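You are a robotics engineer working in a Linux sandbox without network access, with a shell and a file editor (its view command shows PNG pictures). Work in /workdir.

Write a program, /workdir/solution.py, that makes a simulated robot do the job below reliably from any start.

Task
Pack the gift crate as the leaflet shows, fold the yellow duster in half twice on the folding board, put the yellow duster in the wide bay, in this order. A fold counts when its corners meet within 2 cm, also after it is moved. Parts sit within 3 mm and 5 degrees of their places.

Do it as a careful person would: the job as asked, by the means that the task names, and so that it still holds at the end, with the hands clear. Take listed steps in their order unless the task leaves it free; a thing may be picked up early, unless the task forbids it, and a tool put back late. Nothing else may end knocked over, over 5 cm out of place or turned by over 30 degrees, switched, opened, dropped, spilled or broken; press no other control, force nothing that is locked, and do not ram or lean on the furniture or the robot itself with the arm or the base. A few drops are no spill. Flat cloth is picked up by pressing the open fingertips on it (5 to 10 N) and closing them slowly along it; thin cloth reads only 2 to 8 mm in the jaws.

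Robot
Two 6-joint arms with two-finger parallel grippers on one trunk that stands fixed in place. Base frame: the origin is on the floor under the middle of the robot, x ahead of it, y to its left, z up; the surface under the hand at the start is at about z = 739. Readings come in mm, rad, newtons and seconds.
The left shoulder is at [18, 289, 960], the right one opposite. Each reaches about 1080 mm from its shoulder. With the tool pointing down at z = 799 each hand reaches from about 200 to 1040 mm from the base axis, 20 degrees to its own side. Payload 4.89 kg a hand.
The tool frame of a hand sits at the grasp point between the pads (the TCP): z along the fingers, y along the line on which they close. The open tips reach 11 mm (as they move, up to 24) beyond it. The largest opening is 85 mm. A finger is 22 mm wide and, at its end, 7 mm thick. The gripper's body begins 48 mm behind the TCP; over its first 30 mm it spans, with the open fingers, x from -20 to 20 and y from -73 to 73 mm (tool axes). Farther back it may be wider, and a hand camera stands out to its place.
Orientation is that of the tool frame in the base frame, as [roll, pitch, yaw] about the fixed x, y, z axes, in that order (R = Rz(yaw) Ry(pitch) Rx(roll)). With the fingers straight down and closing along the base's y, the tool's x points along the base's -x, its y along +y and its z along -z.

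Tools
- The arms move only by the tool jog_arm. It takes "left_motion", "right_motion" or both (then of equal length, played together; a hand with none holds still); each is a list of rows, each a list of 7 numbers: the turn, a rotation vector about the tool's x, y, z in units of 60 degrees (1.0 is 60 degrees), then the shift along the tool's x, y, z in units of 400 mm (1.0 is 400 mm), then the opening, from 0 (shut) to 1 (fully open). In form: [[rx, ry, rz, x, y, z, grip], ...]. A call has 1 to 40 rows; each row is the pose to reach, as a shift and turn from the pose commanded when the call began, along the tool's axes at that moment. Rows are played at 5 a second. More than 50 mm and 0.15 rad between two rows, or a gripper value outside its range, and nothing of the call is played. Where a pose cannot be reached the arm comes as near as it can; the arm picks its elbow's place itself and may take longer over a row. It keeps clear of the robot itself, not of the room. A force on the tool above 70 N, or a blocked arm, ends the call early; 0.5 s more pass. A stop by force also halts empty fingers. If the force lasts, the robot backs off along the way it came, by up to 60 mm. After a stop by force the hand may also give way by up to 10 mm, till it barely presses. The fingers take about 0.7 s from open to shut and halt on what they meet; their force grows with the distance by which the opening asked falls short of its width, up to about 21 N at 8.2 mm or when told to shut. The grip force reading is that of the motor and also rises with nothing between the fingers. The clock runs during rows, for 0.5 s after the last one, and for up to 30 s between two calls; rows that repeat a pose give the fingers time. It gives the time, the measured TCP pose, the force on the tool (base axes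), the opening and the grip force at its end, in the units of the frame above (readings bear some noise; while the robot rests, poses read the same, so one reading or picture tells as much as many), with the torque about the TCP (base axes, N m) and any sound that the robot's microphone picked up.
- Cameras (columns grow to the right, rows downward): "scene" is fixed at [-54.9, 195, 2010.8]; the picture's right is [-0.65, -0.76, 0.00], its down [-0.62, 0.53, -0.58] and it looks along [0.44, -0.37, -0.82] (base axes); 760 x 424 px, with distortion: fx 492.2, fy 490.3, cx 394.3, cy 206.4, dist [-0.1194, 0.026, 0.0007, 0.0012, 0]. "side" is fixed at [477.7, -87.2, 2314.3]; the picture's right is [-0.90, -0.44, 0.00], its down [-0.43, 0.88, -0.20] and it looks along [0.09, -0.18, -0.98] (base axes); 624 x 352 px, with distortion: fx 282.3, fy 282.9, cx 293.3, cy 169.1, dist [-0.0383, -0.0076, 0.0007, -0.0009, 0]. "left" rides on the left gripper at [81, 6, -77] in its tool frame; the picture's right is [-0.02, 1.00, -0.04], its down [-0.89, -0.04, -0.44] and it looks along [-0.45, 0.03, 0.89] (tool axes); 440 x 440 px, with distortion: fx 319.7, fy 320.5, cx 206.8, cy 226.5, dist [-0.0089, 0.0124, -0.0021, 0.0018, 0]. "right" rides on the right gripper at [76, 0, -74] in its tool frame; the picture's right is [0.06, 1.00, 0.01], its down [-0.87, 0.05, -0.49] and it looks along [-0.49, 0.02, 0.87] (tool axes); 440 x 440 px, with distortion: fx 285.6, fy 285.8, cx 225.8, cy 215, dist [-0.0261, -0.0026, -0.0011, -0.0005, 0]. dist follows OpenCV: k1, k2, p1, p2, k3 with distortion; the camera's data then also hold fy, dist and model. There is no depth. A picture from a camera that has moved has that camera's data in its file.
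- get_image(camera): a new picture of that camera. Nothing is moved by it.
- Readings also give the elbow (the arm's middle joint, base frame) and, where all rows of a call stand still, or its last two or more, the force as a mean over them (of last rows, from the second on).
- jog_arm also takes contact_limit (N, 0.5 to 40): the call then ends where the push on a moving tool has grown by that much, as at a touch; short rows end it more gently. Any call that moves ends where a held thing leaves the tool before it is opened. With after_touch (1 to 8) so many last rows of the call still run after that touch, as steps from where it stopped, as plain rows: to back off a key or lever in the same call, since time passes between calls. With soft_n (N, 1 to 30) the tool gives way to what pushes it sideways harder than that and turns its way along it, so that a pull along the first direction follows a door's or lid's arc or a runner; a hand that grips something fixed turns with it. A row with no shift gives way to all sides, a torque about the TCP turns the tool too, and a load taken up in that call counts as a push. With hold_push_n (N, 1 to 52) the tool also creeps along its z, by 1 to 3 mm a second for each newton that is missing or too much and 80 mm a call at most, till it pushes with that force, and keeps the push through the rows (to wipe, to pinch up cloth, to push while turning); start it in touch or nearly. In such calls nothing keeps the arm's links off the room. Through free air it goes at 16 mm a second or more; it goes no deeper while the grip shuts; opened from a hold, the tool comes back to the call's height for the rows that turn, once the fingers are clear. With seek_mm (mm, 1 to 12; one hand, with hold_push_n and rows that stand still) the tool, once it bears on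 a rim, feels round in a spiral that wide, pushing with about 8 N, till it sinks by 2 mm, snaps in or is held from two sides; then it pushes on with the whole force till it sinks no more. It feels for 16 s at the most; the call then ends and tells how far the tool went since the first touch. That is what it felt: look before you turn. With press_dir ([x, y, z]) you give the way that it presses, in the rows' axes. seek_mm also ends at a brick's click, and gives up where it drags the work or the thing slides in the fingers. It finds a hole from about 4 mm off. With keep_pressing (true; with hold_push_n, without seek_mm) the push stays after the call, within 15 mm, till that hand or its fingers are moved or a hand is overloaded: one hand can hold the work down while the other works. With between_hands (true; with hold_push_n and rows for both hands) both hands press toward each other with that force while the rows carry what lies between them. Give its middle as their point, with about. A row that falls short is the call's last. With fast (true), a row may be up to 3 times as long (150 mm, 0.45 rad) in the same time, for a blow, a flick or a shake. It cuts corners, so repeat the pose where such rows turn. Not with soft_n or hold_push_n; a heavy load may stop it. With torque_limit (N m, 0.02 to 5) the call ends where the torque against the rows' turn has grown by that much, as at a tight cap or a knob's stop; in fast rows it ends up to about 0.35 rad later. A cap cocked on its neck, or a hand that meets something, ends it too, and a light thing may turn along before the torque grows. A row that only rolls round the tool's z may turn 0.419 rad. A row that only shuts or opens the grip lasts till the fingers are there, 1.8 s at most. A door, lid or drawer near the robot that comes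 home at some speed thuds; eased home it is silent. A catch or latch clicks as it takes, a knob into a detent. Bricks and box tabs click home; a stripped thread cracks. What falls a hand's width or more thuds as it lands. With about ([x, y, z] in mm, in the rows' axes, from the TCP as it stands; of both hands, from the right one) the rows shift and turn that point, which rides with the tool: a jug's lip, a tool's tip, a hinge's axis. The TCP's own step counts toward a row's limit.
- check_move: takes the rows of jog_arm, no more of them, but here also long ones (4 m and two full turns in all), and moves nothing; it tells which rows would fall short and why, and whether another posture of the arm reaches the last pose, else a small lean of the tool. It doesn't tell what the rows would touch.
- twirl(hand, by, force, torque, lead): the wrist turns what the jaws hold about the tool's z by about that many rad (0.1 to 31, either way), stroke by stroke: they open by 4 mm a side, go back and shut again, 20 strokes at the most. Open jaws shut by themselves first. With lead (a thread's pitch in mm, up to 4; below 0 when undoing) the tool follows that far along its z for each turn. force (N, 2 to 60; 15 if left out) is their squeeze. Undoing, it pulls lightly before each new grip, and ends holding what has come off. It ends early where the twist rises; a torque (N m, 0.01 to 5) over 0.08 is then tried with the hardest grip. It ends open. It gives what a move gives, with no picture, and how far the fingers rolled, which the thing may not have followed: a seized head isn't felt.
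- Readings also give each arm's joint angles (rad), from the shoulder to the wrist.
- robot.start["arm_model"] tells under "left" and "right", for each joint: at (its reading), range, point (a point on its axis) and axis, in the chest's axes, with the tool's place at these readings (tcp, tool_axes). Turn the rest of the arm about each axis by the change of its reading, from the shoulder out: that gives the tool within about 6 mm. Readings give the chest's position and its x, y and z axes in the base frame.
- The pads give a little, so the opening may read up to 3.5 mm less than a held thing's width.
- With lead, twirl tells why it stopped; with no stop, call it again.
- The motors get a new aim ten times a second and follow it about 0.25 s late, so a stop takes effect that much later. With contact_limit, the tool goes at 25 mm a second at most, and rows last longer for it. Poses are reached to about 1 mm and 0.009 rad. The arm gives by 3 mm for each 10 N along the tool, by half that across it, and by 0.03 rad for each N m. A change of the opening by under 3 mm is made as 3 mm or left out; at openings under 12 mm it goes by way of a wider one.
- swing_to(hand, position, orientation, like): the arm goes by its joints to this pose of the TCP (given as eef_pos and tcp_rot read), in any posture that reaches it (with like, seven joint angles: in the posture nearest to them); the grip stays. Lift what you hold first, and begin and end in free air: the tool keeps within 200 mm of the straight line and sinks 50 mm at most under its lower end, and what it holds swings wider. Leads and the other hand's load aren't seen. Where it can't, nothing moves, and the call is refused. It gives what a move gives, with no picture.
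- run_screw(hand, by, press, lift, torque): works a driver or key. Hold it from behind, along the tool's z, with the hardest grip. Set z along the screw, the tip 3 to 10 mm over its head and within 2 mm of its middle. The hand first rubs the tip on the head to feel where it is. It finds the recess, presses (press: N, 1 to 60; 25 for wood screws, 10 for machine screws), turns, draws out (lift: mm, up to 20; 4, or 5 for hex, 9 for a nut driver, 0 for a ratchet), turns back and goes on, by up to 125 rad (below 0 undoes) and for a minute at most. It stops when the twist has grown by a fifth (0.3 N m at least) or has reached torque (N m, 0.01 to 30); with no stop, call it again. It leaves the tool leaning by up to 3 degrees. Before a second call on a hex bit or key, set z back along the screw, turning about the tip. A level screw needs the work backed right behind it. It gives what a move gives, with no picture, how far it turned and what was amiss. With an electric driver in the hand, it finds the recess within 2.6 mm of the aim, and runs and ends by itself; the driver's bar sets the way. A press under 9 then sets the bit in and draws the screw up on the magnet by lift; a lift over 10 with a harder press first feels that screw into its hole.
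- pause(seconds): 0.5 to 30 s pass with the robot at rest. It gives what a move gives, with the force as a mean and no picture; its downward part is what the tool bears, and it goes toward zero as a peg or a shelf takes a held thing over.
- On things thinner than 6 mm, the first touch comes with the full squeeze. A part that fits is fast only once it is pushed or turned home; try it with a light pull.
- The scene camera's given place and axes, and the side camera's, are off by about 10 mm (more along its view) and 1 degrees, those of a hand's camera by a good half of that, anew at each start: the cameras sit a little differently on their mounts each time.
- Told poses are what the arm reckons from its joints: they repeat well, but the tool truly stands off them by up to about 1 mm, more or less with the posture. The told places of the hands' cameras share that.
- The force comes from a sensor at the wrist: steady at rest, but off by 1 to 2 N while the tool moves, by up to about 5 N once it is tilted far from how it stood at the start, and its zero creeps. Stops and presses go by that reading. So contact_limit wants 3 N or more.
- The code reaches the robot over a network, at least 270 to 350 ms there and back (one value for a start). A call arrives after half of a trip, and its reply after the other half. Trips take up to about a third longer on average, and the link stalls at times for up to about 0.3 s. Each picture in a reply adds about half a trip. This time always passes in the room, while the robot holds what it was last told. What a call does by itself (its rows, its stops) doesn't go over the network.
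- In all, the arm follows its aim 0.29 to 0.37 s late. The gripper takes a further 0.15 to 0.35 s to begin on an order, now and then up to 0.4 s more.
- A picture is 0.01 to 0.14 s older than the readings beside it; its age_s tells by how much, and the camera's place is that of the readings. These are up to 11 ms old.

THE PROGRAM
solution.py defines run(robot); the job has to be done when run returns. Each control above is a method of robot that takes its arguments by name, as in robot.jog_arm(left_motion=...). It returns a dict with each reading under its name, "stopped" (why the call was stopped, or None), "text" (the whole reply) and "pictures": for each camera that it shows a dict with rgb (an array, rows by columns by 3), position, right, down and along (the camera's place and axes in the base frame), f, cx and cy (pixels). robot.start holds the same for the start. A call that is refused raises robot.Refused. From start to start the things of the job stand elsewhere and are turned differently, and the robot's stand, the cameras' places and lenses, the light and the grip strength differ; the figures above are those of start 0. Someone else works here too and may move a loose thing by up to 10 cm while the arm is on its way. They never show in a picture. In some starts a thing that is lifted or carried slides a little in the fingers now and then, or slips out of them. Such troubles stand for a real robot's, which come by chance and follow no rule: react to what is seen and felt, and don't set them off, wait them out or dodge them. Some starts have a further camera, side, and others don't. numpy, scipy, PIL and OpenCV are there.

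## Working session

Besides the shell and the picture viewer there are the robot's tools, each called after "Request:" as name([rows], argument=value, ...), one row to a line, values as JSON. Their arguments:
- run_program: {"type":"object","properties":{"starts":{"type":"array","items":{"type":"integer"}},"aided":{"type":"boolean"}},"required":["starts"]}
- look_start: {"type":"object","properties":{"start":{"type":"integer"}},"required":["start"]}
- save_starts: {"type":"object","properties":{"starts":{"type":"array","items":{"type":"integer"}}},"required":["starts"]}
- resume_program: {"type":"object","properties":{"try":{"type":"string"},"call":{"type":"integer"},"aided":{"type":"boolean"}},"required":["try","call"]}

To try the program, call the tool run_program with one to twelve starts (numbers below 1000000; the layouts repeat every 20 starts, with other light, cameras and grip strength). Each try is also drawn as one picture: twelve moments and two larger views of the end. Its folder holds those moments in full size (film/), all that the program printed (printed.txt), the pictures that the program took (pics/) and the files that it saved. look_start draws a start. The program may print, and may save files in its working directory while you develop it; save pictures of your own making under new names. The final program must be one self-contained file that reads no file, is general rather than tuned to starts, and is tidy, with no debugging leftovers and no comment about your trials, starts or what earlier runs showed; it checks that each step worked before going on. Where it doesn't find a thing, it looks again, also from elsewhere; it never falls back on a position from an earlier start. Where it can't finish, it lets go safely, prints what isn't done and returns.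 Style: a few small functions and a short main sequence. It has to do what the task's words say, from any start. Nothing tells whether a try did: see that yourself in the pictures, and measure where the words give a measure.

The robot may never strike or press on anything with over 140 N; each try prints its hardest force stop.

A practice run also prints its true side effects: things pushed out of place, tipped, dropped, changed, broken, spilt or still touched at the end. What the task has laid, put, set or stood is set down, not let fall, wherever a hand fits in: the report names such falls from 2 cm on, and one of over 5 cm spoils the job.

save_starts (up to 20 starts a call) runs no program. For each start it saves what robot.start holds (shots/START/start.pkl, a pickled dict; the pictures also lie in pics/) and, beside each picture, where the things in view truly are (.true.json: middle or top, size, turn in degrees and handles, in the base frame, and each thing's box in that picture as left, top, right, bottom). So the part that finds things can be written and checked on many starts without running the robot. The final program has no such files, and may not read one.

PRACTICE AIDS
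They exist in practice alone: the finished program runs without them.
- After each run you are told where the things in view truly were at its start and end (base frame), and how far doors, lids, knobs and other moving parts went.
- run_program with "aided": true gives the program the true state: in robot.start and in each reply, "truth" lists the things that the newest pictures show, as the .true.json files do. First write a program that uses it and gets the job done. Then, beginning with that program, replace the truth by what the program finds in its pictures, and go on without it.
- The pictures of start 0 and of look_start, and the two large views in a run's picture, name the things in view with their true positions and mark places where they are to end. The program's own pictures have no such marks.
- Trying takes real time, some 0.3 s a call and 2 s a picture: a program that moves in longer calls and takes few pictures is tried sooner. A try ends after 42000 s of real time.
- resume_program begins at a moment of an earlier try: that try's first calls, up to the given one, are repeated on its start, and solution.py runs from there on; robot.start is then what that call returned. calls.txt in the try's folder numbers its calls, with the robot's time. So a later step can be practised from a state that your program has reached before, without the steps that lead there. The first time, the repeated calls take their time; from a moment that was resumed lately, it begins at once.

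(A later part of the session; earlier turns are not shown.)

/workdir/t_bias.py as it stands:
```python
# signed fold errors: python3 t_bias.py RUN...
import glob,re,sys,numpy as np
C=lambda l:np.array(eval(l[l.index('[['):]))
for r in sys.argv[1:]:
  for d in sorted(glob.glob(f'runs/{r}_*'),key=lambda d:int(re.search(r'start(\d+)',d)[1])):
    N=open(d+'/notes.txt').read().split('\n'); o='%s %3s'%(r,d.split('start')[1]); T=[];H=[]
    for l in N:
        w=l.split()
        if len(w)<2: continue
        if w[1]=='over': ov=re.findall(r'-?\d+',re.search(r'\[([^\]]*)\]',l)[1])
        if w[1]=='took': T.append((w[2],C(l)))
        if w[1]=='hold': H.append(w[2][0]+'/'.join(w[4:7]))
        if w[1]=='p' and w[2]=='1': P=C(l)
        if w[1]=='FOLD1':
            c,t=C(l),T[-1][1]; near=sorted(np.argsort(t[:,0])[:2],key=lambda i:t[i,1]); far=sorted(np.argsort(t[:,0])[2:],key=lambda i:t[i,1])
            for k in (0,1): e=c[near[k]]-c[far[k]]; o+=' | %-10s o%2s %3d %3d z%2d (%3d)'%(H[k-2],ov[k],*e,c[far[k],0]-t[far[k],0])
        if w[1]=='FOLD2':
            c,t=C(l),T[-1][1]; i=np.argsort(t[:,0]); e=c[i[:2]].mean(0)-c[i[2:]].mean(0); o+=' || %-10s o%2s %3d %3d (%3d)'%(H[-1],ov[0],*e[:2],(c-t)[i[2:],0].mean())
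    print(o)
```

Request:
run_program(starts=[2,63,10,18,8,33,25,29,32,24], aided=true)

```text
start 2: the program ran to its end; ended at 534 s after 267 calls; force stops 0; side effects: none; picture: runs/071_start2/film.png
truly, at the start (base frame, mm): long pale divider middle [713.0, 52.0, 764.0], turned -77.0 degrees; short dark divider middle [648.0, 41.0, 764.0], turned -76.0 degrees; long pale divider middle [746.0, 60.0, 764.0], turned -77.0 degrees; short dark divider middle [683.0, 36.0, 764.0], turned -77.0 degrees; name board middle [614.0, 38.0, 764.0], turned -74.0 degrees; feed bottle middle [501.0, 56.0, 783.0], turned -84.0 degrees; twine spool middle [497.0, -128.0, 771.0], turned -44.0 degrees; oil bottle middle [430.0, 38.0, 783.0], turned 61.0 degrees; seedling pot middle [576.0, -70.0, 771.0], turned -84.0 degrees; wax jar middle [527.0, -1.0, 770.0], turned 102.0 degrees; seedling pot middle [448.0, -63.0, 771.0], turned -60.0 degrees; yellow duster middle [439.0, 507.0, 761.0], its own corners [[501.0, 590.0, 759.0], [524.0, 527.0, 752.0], [342.0, 417.0, 746.0], [409.0, 580.0, 754.0]], 34% lying open; folding board top [462.0, 516.0, 745.0], turned -77.0 degrees; wide bay top [468.0, 241.0, 746.0], turned -83.0 degrees; gift crate middle [524.0, 248.0, 763.0], turned -83.0 degrees; wooden pot middle [888.0, -220.0, 1208.0], turned -74.0 degrees
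truly, at the end (base frame, mm): long pale divider middle [713.0, 52.0, 764.0], turned -77.0 degrees; short dark divider middle [648.0, 41.0, 764.0], turned -76.0 degrees; long pale divider middle [746.0, 60.0, 764.0], turned -77.0 degrees; short dark divider middle [683.0, 36.0, 764.0], turned -77.0 degrees; name board middle [614.0, 38.0, 764.0], turned -74.0 degrees; feed bottle middle [501.0, 56.0, 783.0], turned -84.0 degrees; twine spool middle [497.0, -128.0, 771.0], turned -44.0 degrees; oil bottle middle [430.0, 38.0, 783.0], turned 61.0 degrees; seedling pot middle [576.0, -70.0, 771.0], turned -84.0 degrees; wax jar middle [527.0, -1.0, 770.0], turned 102.0 degrees; seedling pot middle [448.0, -63.0, 771.0], turned -60.0 degrees; yellow duster middle [319.0, 409.0, 745.0], its own corners [[359.0, 488.0, 746.0], [356.0, 484.0, 747.0], [366.0, 479.0, 753.0], [368.0, 473.0, 752.0]], 25% lying open; folding board top [462.0, 516.0, 745.0], turned -77.0 degrees; wide bay top [468.0, 241.0, 746.0], turned -83.0 degrees

start 63: the program ran to its end; ended at 602 s after 302 calls; force stops 0; side effects: none; picture: runs/071_start63/film.png
truly, at the start (base frame, mm): long pale divider middle [584.0, -97.0, 767.0], turned -84.0 degrees; short dark divider middle [616.0, -94.0, 767.0], turned -84.0 degrees; long pale divider middle [712.0, -84.0, 767.0], turned -84.0 degrees; short dark divider middle [648.0, -90.0, 767.0], turned -84.0 degrees; name board middle [680.0, -87.0, 767.0], turned -84.0 degrees; feed bottle middle [511.0, -72.0, 785.0], turned -146.0 degrees; twine spool middle [452.0, -74.0, 774.0], turned -22.0 degrees; oil bottle middle [380.0, -57.0, 785.0], turned 131.0 degrees; seedling pot middle [538.0, -181.0, 773.0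], turned 64.0 degrees; wax jar middle [444.0, -208.0, 773.0], turned 36.0 degrees; seedling pot middle [389.0, -124.0, 773.0], turned 104.0 degrees; yellow duster middle [515.0, 427.0, 766.0], its own corners [[591.0, 508.0, 758.0], [596.0, 433.0, 765.0], [417.0, 363.0, 749.0], [501.0, 491.0, 772.0]], 31% lying open; folding board top [493.0, 406.0, 749.0], turned -84.0 degrees; wide bay top [455.0, 139.0, 749.0], turned -94.0 degrees; leaflet middle [857.0, 157.0, 883.0], turned -76.0 degrees; wooden pot middle [819.0, -379.0, 1215.0], turned -82.0 degrees
truly, at the end (base frame, mm): long pale divider middle [584.0, -97.0, 767.0], turned -84.0 degrees; short dark divider middle [616.0, -94.0, 767.0], turned -84.0 degrees; long pale divider middle [712.0, -84.0, 767.0], turned -84.0 degrees; short dark divider middle [648.0, -90.0, 767.0], turned -84.0 degrees; name board middle [680.0, -87.0, 767.0], turned -84.0 degrees; feed bottle middle [511.0, -72.0, 785.0], turned -146.0 degrees; twine spool middle [452.0, -74.0, 774.0], turned -22.0 degrees; oil bottle middle [380.0, -57.0, 785.0], turned 131.0 degrees; seedling pot middle [538.0, -181.0, 773.0], turned 64.0 degrees; wax jar middle [444.0, -208.0, 773.0], turned 36.0 degrees; seedling pot middle [389.0, -124.0, 773.0], turned 104.0 degrees; yellow duster middle [454.0, 139.0, 762.0], its own corners [[401.0, 203.0, 750.0], [410.0, 206.0, 751.0], [432.0, 216.0, 754.0], [434.0, 208.0, 756.0]], 21% lying open; folding board top [493.0, 406.0, 749.0], turned -84.0 degrees; wide bay top [455.0, 139.0, 749.0], turned -94.0 degrees; gift crate middle [510.0, 136.0, 766.0], turned -94.0 degrees; leaflet middle [857.0, 157.0, 883.0], turned -76.0 degrees

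start 10: the program ran to its end; ended at 649 s after 323 calls; force stops 0; side effects: none; picture: runs/071_start10/film.png
truly, at the start (base frame, mm): long pale divider middle [532.0, -216.0, 764.0], turned 81.0 degrees; short dark divider middle [568.0, -222.0, 764.0], turned -99.0 degrees; long pale divider middle [677.0, -239.0, 764.0], turned -99.0 degrees; short dark divider middle [604.0, -227.0, 764.0], turned -99.0 degrees; name board middle [643.0, -220.0, 764.0], turned 79.0 degrees; feed bottle middle [402.0, -130.0, 785.0], turned -2.0 degrees; twine spool middle [503.0, -115.0, 772.0], turned 140.0 degrees; oil bottle middle [508.0, -338.0, 785.0], turned -96.0 degrees; seedling pot middle [574.0, -341.0, 771.0], turned 100.0 degrees; wax jar middle [459.0, -165.0, 771.0], turned 77.0 degrees; seedling pot middle [367.0, -243.0, 771.0], turned 83.0 degrees; yellow duster middle [582.0, 302.0, 760.0], its own corners [[636.0, 367.0, 743.0], [676.0, 305.0, 747.0], [487.0, 250.0, 743.0], [546.0, 374.0, 743.0]], 30% lying open; wide bay top [458.0, 22.0, 743.0], turned -97.0 degrees; wooden pot middle [695.0, -550.0, 1207.0], turned -97.0 degrees; gift crate middle [520.0, 14.0, 763.0], turned -97.0 degrees; leaflet middle [822.0, -36.0, 862.0], turned -98.0 degrees
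truly, at the end (base frame, mm): long pale divider middle [532.0, -216.0, 764.0], turned 81.0 degrees; short dark divider middle [568.0, -222.0, 764.0], turned -99.0 degrees; long pale divider middle [677.0, -239.0, 764.0], turned -99.0 degrees; short dark divider middle [604.0, -227.0, 764.0], turned -99.0 degrees; name board middle [643.0, -220.0, 764.0], turned 79.0 degrees; feed bottle middle [402.0, -130.0, 785.0], turned -2.0 degrees; twine spool middle [503.0, -115.0, 772.0], turned 140.0 degrees; oil bottle middle [508.0, -338.0, 785.0], turned -96.0 degrees; seedling pot middle [574.0, -341.0, 771.0], turned 100.0 degrees; wax jar middle [459.0, -165.0, 771.0], turned 77.0 degrees; seedling pot middle [367.0, -243.0, 771.0], turned 83.0 degrees; yellow duster middle [467.0, 30.0, 749.0], its own corners [[419.0, 108.0, 754.0], [415.0, 87.0, 749.0], [408.0, 88.0, 751.0], [420.0, 107.0, 746.0]], 27% lying open; folding board top [582.0, 292.0, 742.0], turned -99.0 degrees; wide bay top [458.0, 22.0, 743.0], turned -97.0 degrees; gift crate middle [520.0, 14.0, 763.0], turned -97.0 degrees; leaflet middle [822.0, -36.0, 862.0], turned -98.0 degrees

start 18: the program ran to its end; ended at 862 s after 420 calls; force stops 0; side effects: none; picture: runs/071_start18/film.png
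truly, at the start (base frame, mm): long pale divider middle [797.0, -71.0, 771.0], turned -78.0 degrees; short dark divider middle [722.0, -72.0, 771.0], turned -78.0 degrees; long pale divider middle [831.0, -49.0, 771.0], turned -78.0 degrees; short dark divider middle [758.0, -64.0, 771.0], turned -78.0 degrees; name board middle [685.0, -80.0, 771.0], turned -78.0 degrees; feed bottle middle [533.0, -170.0, 793.0], turned -108.0 degrees; twine spool middle [468.0, -50.0, 779.0], turned -133.0 degrees; oil bottle middle [562.0, -32.0, 793.0], turned 16.0 degrees; seedling pot middle [758.0, -198.0, 779.0], turned -172.0 degrees; wax jar middle [633.0, -210.0, 778.0], turned -98.0 degrees; seedling pot middle [607.0, -124.0, 779.0], turned 73.0 degrees; yellow duster middle [536.0, 347.0, 765.0], its own corners [[554.0, 463.0, 771.0], [609.0, 414.0, 754.0], [471.0, 249.0, 750.0], [509.0, 396.0, 769.0]], 32% lying open; folding board top [550.0, 412.0, 750.0], turned -78.0 degrees; wide bay top [556.0, 109.0, 751.0], turned -68.0 degrees; wooden pot middle [959.0, -333.0, 1213.0], turned -76.0 degrees; gift crate middle [615.0, 134.0, 770.0], turned -68.0 degrees
truly, at the end (base frame, mm): long pale divider middle [797.0, -71.0, 771.0], turned -78.0 degrees; short dark divider middle [722.0, -72.0, 771.0], turned -78.0 degrees; long pale divider middle [831.0, -49.0, 771.0], turned -78.0 degrees; short dark divider middle [758.0, -64.0, 771.0], turned -78.0 degrees; name board middle [685.0, -80.0, 771.0], turned -78.0 degrees; feed bottle middle [533.0, -170.0, 793.0], turned -108.0 degrees; twine spool middle [468.0, -50.0, 779.0], turned -133.0 degrees; oil bottle middle [562.0, -32.0, 793.0], turned 16.0 degrees; seedling pot middle [758.0, -198.0, 779.0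], turned -172.0 degrees; wax jar middle [633.0, -210.0, 778.0], turned -98.0 degrees; seedling pot middle [607.0, -124.0, 779.0], turned 73.0 degrees; yellow duster middle [561.0, 109.0, 755.0], its own corners [[479.0, 141.0, 752.0], [485.0, 144.0, 755.0], [479.0, 141.0, 755.0], [484.0, 138.0, 751.0]], 26% lying open; folding board top [550.0, 412.0, 750.0], turned -78.0 degrees; wide bay top [556.0, 109.0, 751.0], turned -68.0 degrees; gift crate middle [615.0, 134.0, 770.0], turned -68.0 degrees; leaflet middle [942.0, 204.0, 878.0], turned -68.0 degrees

start 8: the program ran to its end; ended at 891 s after 424 calls; force stops 0; side effects: none; picture: runs/071_start8/film.png
truly, at the start (base frame, mm): long pale divider middle [783.0, 16.0, 769.0], turned -76.0 degrees; short dark divider middle [711.0, -3.0, 769.0], turned -76.0 degrees; long pale divider middle [820.0, 25.0, 769.0], turned -76.0 degrees; short dark divider middle [747.0, 6.0, 769.0], turned -76.0 degrees; name board middle [674.0, -12.0, 769.0], turned -76.0 degrees; feed bottle middle [479.0, 30.0, 790.0], turned -63.0 degrees; twine spool middle [576.0, -156.0, 777.0], turned -134.0 degrees; oil bottle middle [480.0, -63.0, 790.0], turned 17.0 degrees; seedling pot middle [633.0, -113.0, 777.0], turned -63.0 degrees; wax jar middle [512.0, -151.0, 776.0], turned -174.0 degrees; seedling pot middle [601.0, -30.0, 777.0], turned -157.0 degrees; yellow duster middle [514.0, 462.0, 762.0], its own corners [[547.0, 541.0, 748.0], [606.0, 484.0, 751.0], [427.0, 394.0, 748.0], [480.0, 523.0, 751.0]], 34% lying open; folding board top [520.0, 475.0, 747.0], turned -76.0 degrees; wide bay top [526.0, 195.0, 748.0], turned -82.0 degrees; gift crate middle [589.0, 204.0, 768.0], turned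 -82.0 degrees
truly, at the end (base frame, mm): long pale divider middle [783.0, 16.0, 769.0], turned -76.0 degrees; short dark divider middle [711.0, -3.0, 769.0], turned -76.0 degrees; long pale divider middle [820.0, 25.0, 769.0], turned -76.0 degrees; short dark divider middle [747.0, 6.0, 769.0], turned -76.0 degrees; name board middle [674.0, -12.0, 769.0], turned -76.0 degrees; feed bottle middle [479.0, 30.0, 790.0], turned -63.0 degrees; twine spool middle [576.0, -156.0, 777.0], turned -134.0 degrees; oil bottle middle [480.0, -63.0, 790.0], turned 17.0 degrees; seedling pot middle [633.0, -113.0, 777.0], turned -63.0 degrees; wax jar middle [512.0, -151.0, 776.0], turned -174.0 degrees; seedling pot middle [601.0, -30.0, 777.0], turned -157.0 degrees; yellow duster middle [532.0, 180.0, 754.0], its own corners [[460.0, 227.0, 761.0], [469.0, 229.0, 749.0], [464.0, 238.0, 749.0], [462.0, 236.0, 753.0]], 27% lying open; folding board top [520.0, 475.0, 747.0], turned -76.0 degrees; wide bay top [526.0, 195.0, 748.0], turned -82.0 degrees; gift crate middle [589.0, 204.0, 768.0], turned -82.0 degrees; leaflet middle [928.0, 158.0, 875.0], turned -71.0 degrees

start 33: the program ran to its end; ended at 918 s after 472 calls; force stops 0; side effects: none; picture: runs/071_start33/film.png
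truly, at the start (base frame, mm): long pale divider middle [829.0, 63.0, 772.0], turned -77.0 degrees; short dark divider middle [761.0, 48.0, 772.0], turned -77.0 degrees; long pale divider middle [727.0, 40.0, 772.0], turned 103.0 degrees; short dark divider middle [795.0, 56.0, 772.0], turned -77.0 degrees; name board middle [863.0, 71.0, 772.0], turned 103.0 degrees; feed bottle middle [584.0, -3.0, 792.0], turned 75.0 degrees; twine spool middle [658.0, -40.0, 780.0], turned 153.0 degrees; oil bottle middle [597.0, -100.0, 792.0], turned 27.0 degrees; seedling pot middle [533.0, -33.0, 779.0], turned -76.0 degrees; wax jar middle [559.0, 80.0, 779.0], turned -110.0 degrees; seedling pot middle [660.0, 96.0, 779.0], turned 20.0 degrees; yellow duster middle [571.0, 527.0, 769.0], its own corners [[622.0, 634.0, 770.0], [665.0, 566.0, 757.0], [501.0, 420.0, 753.0], [473.0, 575.0, 753.0]], 37% lying open; folding board top [583.0, 531.0, 752.0], turned -77.0 degrees; wide bay top [562.0, 227.0, 753.0], turned -79.0 degrees; gift crate middle [621.0, 238.0, 771.0], turned -79.0 degrees
truly, at the end (base frame, mm): long pale divider middle [829.0, 63.0, 772.0], turned -77.0 degrees; short dark divider middle [761.0, 48.0, 772.0], turned -77.0 degrees; long pale divider middle [727.0, 40.0, 772.0], turned 103.0 degrees; short dark divider middle [795.0, 56.0, 772.0], turned -77.0 degrees; name board middle [863.0, 71.0, 772.0], turned 103.0 degrees; feed bottle middle [584.0, -3.0, 792.0], turned 75.0 degrees; twine spool middle [658.0, -40.0, 780.0], turned 153.0 degrees; oil bottle middle [597.0, -100.0, 792.0], turned 27.0 degrees; seedling pot middle [533.0, -33.0, 779.0], turned -76.0 degrees; wax jar middle [559.0, 80.0, 779.0], turned -110.0 degrees; seedling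 pot middle [660.0, 96.0, 779.0], turned 20.0 degrees; yellow duster middle [569.0, 212.0, 760.0], its own corners [[498.0, 262.0, 760.0], [503.0, 261.0, 760.0], [493.0, 256.0, 764.0], [501.0, 258.0, 755.0]], 26% lying open; folding board top [583.0, 531.0, 752.0], turned -77.0 degrees; wide bay top [562.0, 227.0, 753.0], turned -79.0 degrees; gift crate middle [621.0, 238.0, 771.0], turned -79.0 degrees; leaflet middle [977.0, 222.0, 887.0], turned -72.0 degrees

start 25: the program ran to its end; ended at 591 s after 293 calls; force stops 0; side effects: none; picture: runs/071_start25/film.png
truly, at the start (base frame, mm): long pale divider middle [789.0, -18.0, 760.0], turned -80.0 degrees; short dark divider middle [718.0, -25.0, 760.0], turned -80.0 degrees; long pale divider middle [824.0, -5.0, 760.0], turned -80.0 degrees; short dark divider middle [753.0, -18.0, 760.0], turned -80.0 degrees; name board middle [680.0, -22.0, 760.0], turned -80.0 degrees; feed bottle middle [535.0, -170.0, 780.0], turned -139.0 degrees; twine spool middle [580.0, 24.0, 767.0], turned 9.0 degrees; oil bottle middle [595.0, -165.0, 780.0], turned -175.0 degrees; seedling pot middle [743.0, -146.0, 767.0], turned 96.0 degrees; wax jar middle [497.0, -95.0, 766.0], turned 161.0 degrees; seedling pot middle [489.0, 10.0, 767.0], turned 162.0 degrees; yellow duster middle [531.0, 472.0, 757.0], its own corners [[613.0, 556.0, 755.0], [616.0, 508.0, 742.0], [429.0, 402.0, 740.0], [529.0, 533.0, 749.0]], 31% lying open; folding board top [560.0, 465.0, 739.0], turned -80.0 degrees; wide bay top [527.0, 184.0, 740.0], turned -80.0 degrees; gift crate middle [588.0, 195.0, 759.0], turned -80.0 degrees; wooden pot middle [946.0, -293.0, 1205.0], turned -77.0 degrees
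truly, at the end (base frame, mm): long pale divider middle [789.0, -18.0, 760.0], turned -80.0 degrees; short dark divider middle [718.0, -25.0, 760.0], turned -80.0 degrees; long pale divider middle [824.0, -5.0, 760.0], turned -80.0 degrees; short dark divider middle [753.0, -18.0, 760.0], turned -80.0 degrees; name board middle [680.0, -22.0, 760.0], turned -80.0 degrees; feed bottle middle [535.0, -170.0, 780.0], turned -139.0 degrees; twine spool middle [580.0, 24.0, 767.0], turned 9.0 degrees; oil bottle middle [595.0, -165.0, 780.0], turned -175.0 degrees; seedling pot middle [743.0, -146.0, 767.0], turned 96.0 degrees; wax jar middle [497.0, -95.0, 766.0], turned 161.0 degrees; seedling pot middle [489.0, 10.0, 767.0], turned 162.0 degrees; yellow duster middle [524.0, 191.0, 743.0], its own corners [[449.0, 225.0, 741.0], [446.0, 226.0, 742.0], [439.0, 227.0, 743.0], [446.0, 226.0, 744.0]], 27% lying open; folding board top [560.0, 465.0, 739.0], turned -80.0 degrees; wide bay top [527.0, 184.0, 740.0], turned -80.0 degrees; gift crate middle [588.0, 195.0, 759.0], turned -80.0 degrees; leaflet middle [978.0, 196.0, 872.0], turned -81.0 degrees

start 29: the program ran to its end; ended at 588 s after 284 calls; force stops 0; side effects: none; picture: runs/071_start29/film.png
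truly, at the start (base frame, mm): long pale divider middle [815.0, 8.0, 759.0], turned -76.0 degrees; short dark divider middle [750.0, -8.0, 759.0], turned -76.0 degrees; long pale divider middle [848.0, 17.0, 759.0], turned -76.0 degrees; short dark divider middle [782.0, 0.0, 759.0], turned -76.0 degrees; name board middle [718.0, -20.0, 759.0], turned -74.0 degrees; feed bottle middle [556.0, 21.0, 779.0], turned -100.0 degrees; twine spool middle [654.0, 51.0, 766.0], turned -46.0 degrees; oil bottle middle [523.0, -22.0, 779.0], turned 119.0 degrees; seedling pot middle [662.0, -104.0, 766.0], turned 113.0 degrees; wax jar middle [618.0, -32.0, 765.0], turned 8.0 degrees; seedling pot middle [596.0, -119.0, 766.0], turned -68.0 degrees; yellow duster middle [552.0, 456.0, 755.0], its own corners [[612.0, 560.0, 754.0], [643.0, 504.0, 740.0], [478.0, 364.0, 740.0], [450.0, 503.0, 740.0]], 38% lying open; folding board top [560.0, 471.0, 740.0], turned -76.0 degrees; wide bay top [567.0, 201.0, 741.0], turned -73.0 degrees; gift crate middle [622.0, 218.0, 758.0], turned -73.0 degrees
truly, at the end (base frame, mm): long pale divider middle [815.0, 8.0, 759.0], turned -76.0 degrees; short dark divider middle [750.0, -8.0, 759.0], turned -76.0 degrees; long pale divider middle [848.0, 17.0, 759.0], turned -76.0 degrees; short dark divider middle [782.0, 0.0, 759.0], turned -76.0 degrees; name board middle [718.0, -20.0, 759.0], turned -74.0 degrees; feed bottle middle [556.0, 21.0, 779.0], turned -100.0 degrees; twine spool middle [654.0, 51.0, 766.0], turned -46.0 degrees; oil bottle middle [523.0, -22.0, 779.0], turned 119.0 degrees; seedling pot middle [662.0, -104.0, 766.0], turned 113.0 degrees; wax jar middle [618.0, -32.0, 765.0], turned 8.0 degrees; seedling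 pot middle [596.0, -119.0, 766.0], turned -68.0 degrees; yellow duster middle [573.0, 202.0, 744.0], its own corners [[501.0, 248.0, 741.0], [499.0, 244.0, 742.0], [496.0, 247.0, 743.0], [499.0, 243.0, 744.0]], 27% lying open; folding board top [560.0, 471.0, 740.0], turned -76.0 degrees; wide bay top [567.0, 201.0, 741.0], turned -73.0 degrees; gift crate middle [622.0, 218.0, 758.0], turned -73.0 degrees; leaflet middle [982.0, 222.0, 859.0], turned -73.0 degrees

start 32: the program ran to its end; ended at 778 s after 391 calls; force stops 0; side effects: none; picture: runs/071_start32/film.png
truly, at the start (base frame, mm): long pale divider middle [787.0, -36.0, 762.0], turned -83.0 degrees; short dark divider middle [718.0, -39.0, 762.0], turned -82.0 degrees; long pale divider middle [821.0, -24.0, 762.0], turned -82.0 degrees; short dark divider middle [752.0, -34.0, 762.0], turned -82.0 degrees; name board middle [686.0, -59.0, 762.0], turned -80.0 degrees; feed bottle middle [648.0, -156.0, 781.0], turned -92.0 degrees; twine spool middle [552.0, -135.0, 769.0], turned 79.0 degrees; oil bottle middle [441.0, 40.0, 781.0], turned -143.0 degrees; seedling pot middle [507.0, -2.0, 769.0], turned -78.0 degrees; wax jar middle [622.0, 29.0, 768.0], turned 40.0 degrees; seedling pot middle [628.0, -66.0, 769.0], turned 106.0 degrees; yellow duster middle [552.0, 407.0, 759.0], its own corners [[613.0, 500.0, 759.0], [636.0, 434.0, 754.0], [448.0, 333.0, 742.0], [559.0, 476.0, 753.0]], 29% lying open; folding board top [577.0, 456.0, 742.0], turned -82.0 degrees; gift crate middle [595.0, 164.0, 761.0], turned -90.0 degrees; leaflet middle [950.0, 227.0, 863.0], turned -75.0 degrees
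truly, at the end (base frame, mm): long pale divider middle [787.0, -36.0, 762.0], turned -83.0 degrees; short dark divider middle [718.0, -39.0, 762.0], turned -82.0 degrees; long pale divider middle [821.0, -24.0, 762.0], turned -82.0 degrees; short dark divider middle [752.0, -34.0, 762.0], turned -82.0 degrees; name board middle [686.0, -59.0, 762.0], turned -80.0 degrees; feed bottle middle [648.0, -156.0, 781.0], turned -92.0 degrees; twine spool middle [552.0, -135.0, 769.0], turned 79.0 degrees; oil bottle middle [441.0, 40.0, 781.0], turned -143.0 degrees; seedling pot middle [507.0, -2.0, 769.0], turned -78.0 degrees; wax jar middle [622.0, 29.0, 768.0], turned 40.0 degrees; seedling pot middle [628.0, -66.0, 769.0], turned 106.0 degrees; yellow duster middle [541.0, 147.0, 748.0], its own corners [[477.0, 205.0, 745.0], [476.0, 203.0, 746.0], [471.0, 201.0, 746.0], [481.0, 203.0, 744.0]], 26% lying open; folding board top [577.0, 456.0, 742.0], turned -82.0 degrees; wide bay top [535.0, 164.0, 742.0], turned -90.0 degrees; gift crate middle [595.0, 164.0, 761.0], turned -90.0 degrees; leaflet middle [950.0, 227.0, 863.0], turned -75.0 degrees

start 24: the program ran to its end; ended at 650 s after 316 calls; force stops 0; side effects: none; picture: runs/071_start24/film.png
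truly, at the start (base frame, mm): long pale divider middle [699.0, -271.0, 759.0], turned -95.0 degrees; short dark divider middle [629.0, -265.0, 759.0], turned -95.0 degrees; long pale divider middle [734.0, -274.0, 759.0], turned -95.0 degrees; short dark divider middle [664.0, -268.0, 759.0], turned -95.0 degrees; name board middle [594.0, -262.0, 759.0], turned -95.0 degrees; feed bottle middle [400.0, -287.0, 779.0], turned -174.0 degrees; twine spool middle [466.0, -256.0, 767.0], turned 39.0 degrees; oil bottle middle [462.0, -157.0, 779.0], turned -11.0 degrees; seedling pot middle [537.0, -362.0, 766.0], turned 163.0 degrees; wax jar middle [406.0, -360.0, 766.0], turned 40.0 degrees; seedling pot middle [540.0, -190.0, 766.0], turned 90.0 degrees; yellow duster middle [600.0, 210.0, 755.0], its own corners [[700.0, 288.0, 756.0], [686.0, 237.0, 746.0], [499.0, 153.0, 740.0], [564.0, 277.0, 757.0]], 31% lying open; folding board top [603.0, 249.0, 739.0], turned -95.0 degrees; wide bay top [507.0, -22.0, 740.0], turned -108.0 degrees; wooden pot middle [779.0, -583.0, 1205.0], turned -93.0 degrees; gift crate middle [563.0, -40.0, 758.0], turned -108.0 degrees
truly, at the end (base frame, mm): long pale divider middle [699.0, -271.0, 759.0], turned -95.0 degrees; short dark divider middle [629.0, -265.0, 759.0], turned -95.0 degrees; long pale divider middle [734.0, -274.0, 759.0], turned -95.0 degrees; short dark divider middle [664.0, -268.0, 759.0], turned -95.0 degrees; name board middle [594.0, -262.0, 759.0], turned -95.0 degrees; feed bottle middle [400.0, -287.0, 779.0], turned -174.0 degrees; twine spool middle [466.0, -256.0, 767.0], turned 39.0 degrees; oil bottle middle [462.0, -157.0, 779.0], turned -11.0 degrees; seedling pot middle [537.0,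 -362.0, 766.0], turned 163.0 degrees; wax jar middle [406.0, -360.0, 766.0], turned 40.0 degrees; seedling pot middle [540.0, -190.0, 766.0], turned 90.0 degrees; yellow duster middle [505.0, -30.0, 754.0], its own corners [[466.0, 46.0, 741.0], [510.0, 38.0, 754.0], [494.0, 51.0, 744.0], [472.0, 35.0, 745.0]], 23% lying open; folding board top [603.0, 249.0, 739.0], turned -95.0 degrees; wide bay top [507.0, -22.0, 740.0], turned -108.0 degrees; gift crate middle [563.0, -40.0, 758.0], turned -108.0 degrees; leaflet middle [917.0, -72.0, 875.0], turned -85.0 degrees
```

```bash
cd /workdir; python3 csum.py 071; python3 t_bias.py 071
```

```text
2: r flat o18/11 w1.7 w1.7 F1=5/9 L80 o20 w2.0 FOLD2=19 CRASH run>put_away>take_edge AttributeError("'NoneType' object has no attribute 'arm'")
8: r r r r r r r NOTFLAT o12/18 w1.6 w1.6 F1=9/13 L90 o12 w2.8 FOLD2=17 w2.8(18) END=16 t890
10: r r r flat o24/15 w1.6 w1.6 F1=8/9 L70 o20 w1.9 FOLD2=8 w2.6(10) END=23* t648
18: r flat o16/15 w0.0 PUT BACK o24/10 o24/10 w0.0 PUT BACK o17/28 w10.9 ON END 1.6 w0.0 PUT BACK r flat o23/18 w1.6 w1.6 F1=8/8 R-10 o23 w1.9 FOLD2=15 w3.2(15) END=7 t861
24: r r flat o18/19 w2.0 w0.0 PUT BACK o33/19 o30/18 w2.5 w1.5 F1=20/25 R10 o22 w2.0 FOLD2=24* w2.8(34) END=46* t650
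25: r flat o25/2 o26/15 w2.0 w1.5 F1=11/12 L90 o20 w2.0 FOLD2=11 w2.4(10) END=10 t591
29: r flat o21/14 w1.7 w1.7 F1=10/18 L80 o21 w2.0 FOLD2=10 w2.9(7) END=6 t587
32: r flat o11/16 w1.4 w1.4 {288 !! right the arm fell short [-6.3  10.63  1.91] insist swing} {288 !! left the arm fell short [  0.99 -11.62  -2.69] insist swing} PUT BACK r flat o23/5 o24/20 w1.4 w1.4 F1=7/11 L80 o18 w2.2 FOLD2=13 w2.9(15) END=10 t777
33: r r NOTFLAT o16/15 w0.0 PUT BACK o23/10 o23/12 w0.0 PUT BACK o13/30 o16/30 w1.8 w12.9 ON END 1.8 PUT BACK r flat o26/13 o26/17 w1.8 w1.8 F1=7/9 L40 o18 w2.4 FOLD2=12 w3.1(12) END=12 t918
63: r flat o14/15 w1.7 w1.7 F1=3/7 L70 o20 PUT BACK o16 w2.0 FOLD2=13 w3.1(11) END=33* t601
071   2 | r45/30/40  o18  -2   3 z 4 ( 11) | l55/15/56  o11   8  -4 z 0 (  1) || l45/0/56   o20   6 -12 (  0)
071   8 | r30/30/40  o12  10  -8 z 0 (  0) | l45/0/56   o18   7  -5 z 4 (  2) || l55/15/56  o12   3  11 (  2)
071  10 | r0/0/48    o24   3   3 z 9 (  3) | l45/0/56   o15  -3  -7 z 5 ( 10) || l45/0/56   o20  -1   3 ( -2)
071  18 | r45/15/48  o23   2  -6 z 4 (  1) | l55/15/56  o18  -2  -8 z 3 ( 13) || r45/15/40  o23   9  -2 (  1)
071  24 | r15/15/40  o30 -13  14 z 6 ( 12) | l45/0/56   o18 -16   2 z21 ( -2) || r30/15/40  o22   3   6 ( 11)
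071  25 | r30/15/40  o26  11   4 z 2 (  3) | l45/0/56   o15  12   1 z 0 (  1) || l45/0/56   o20   3   3 (  4)
071  29 | r45/30/56  o21  10   3 z 2 (  3) | l45/0/56   o14  18  -3 z-1 ( -2) || l55/15/56  o21   2  -1 ( -2)
071  32 | r30/30/40  o24   6  -4 z 8 ( -1) | l45/0/56   o20   4  -6 z-2 ( 17) || l45/0/56   o18   1   6 (  0)
071  33 | r30/0/48   o26   4   1 z 6 ( 16) | l45/0/56   o17  -5  -8 z 2 ( 17) || l45/0/56   o18  -7   3 ( -1)
071  63 | r30/15/40  o14   1   4 z 6 (  7) | l45/0/56   o15   3  -1 z 0 ( -2) || l55/0/56   o16   4  -8 ( -7)
```

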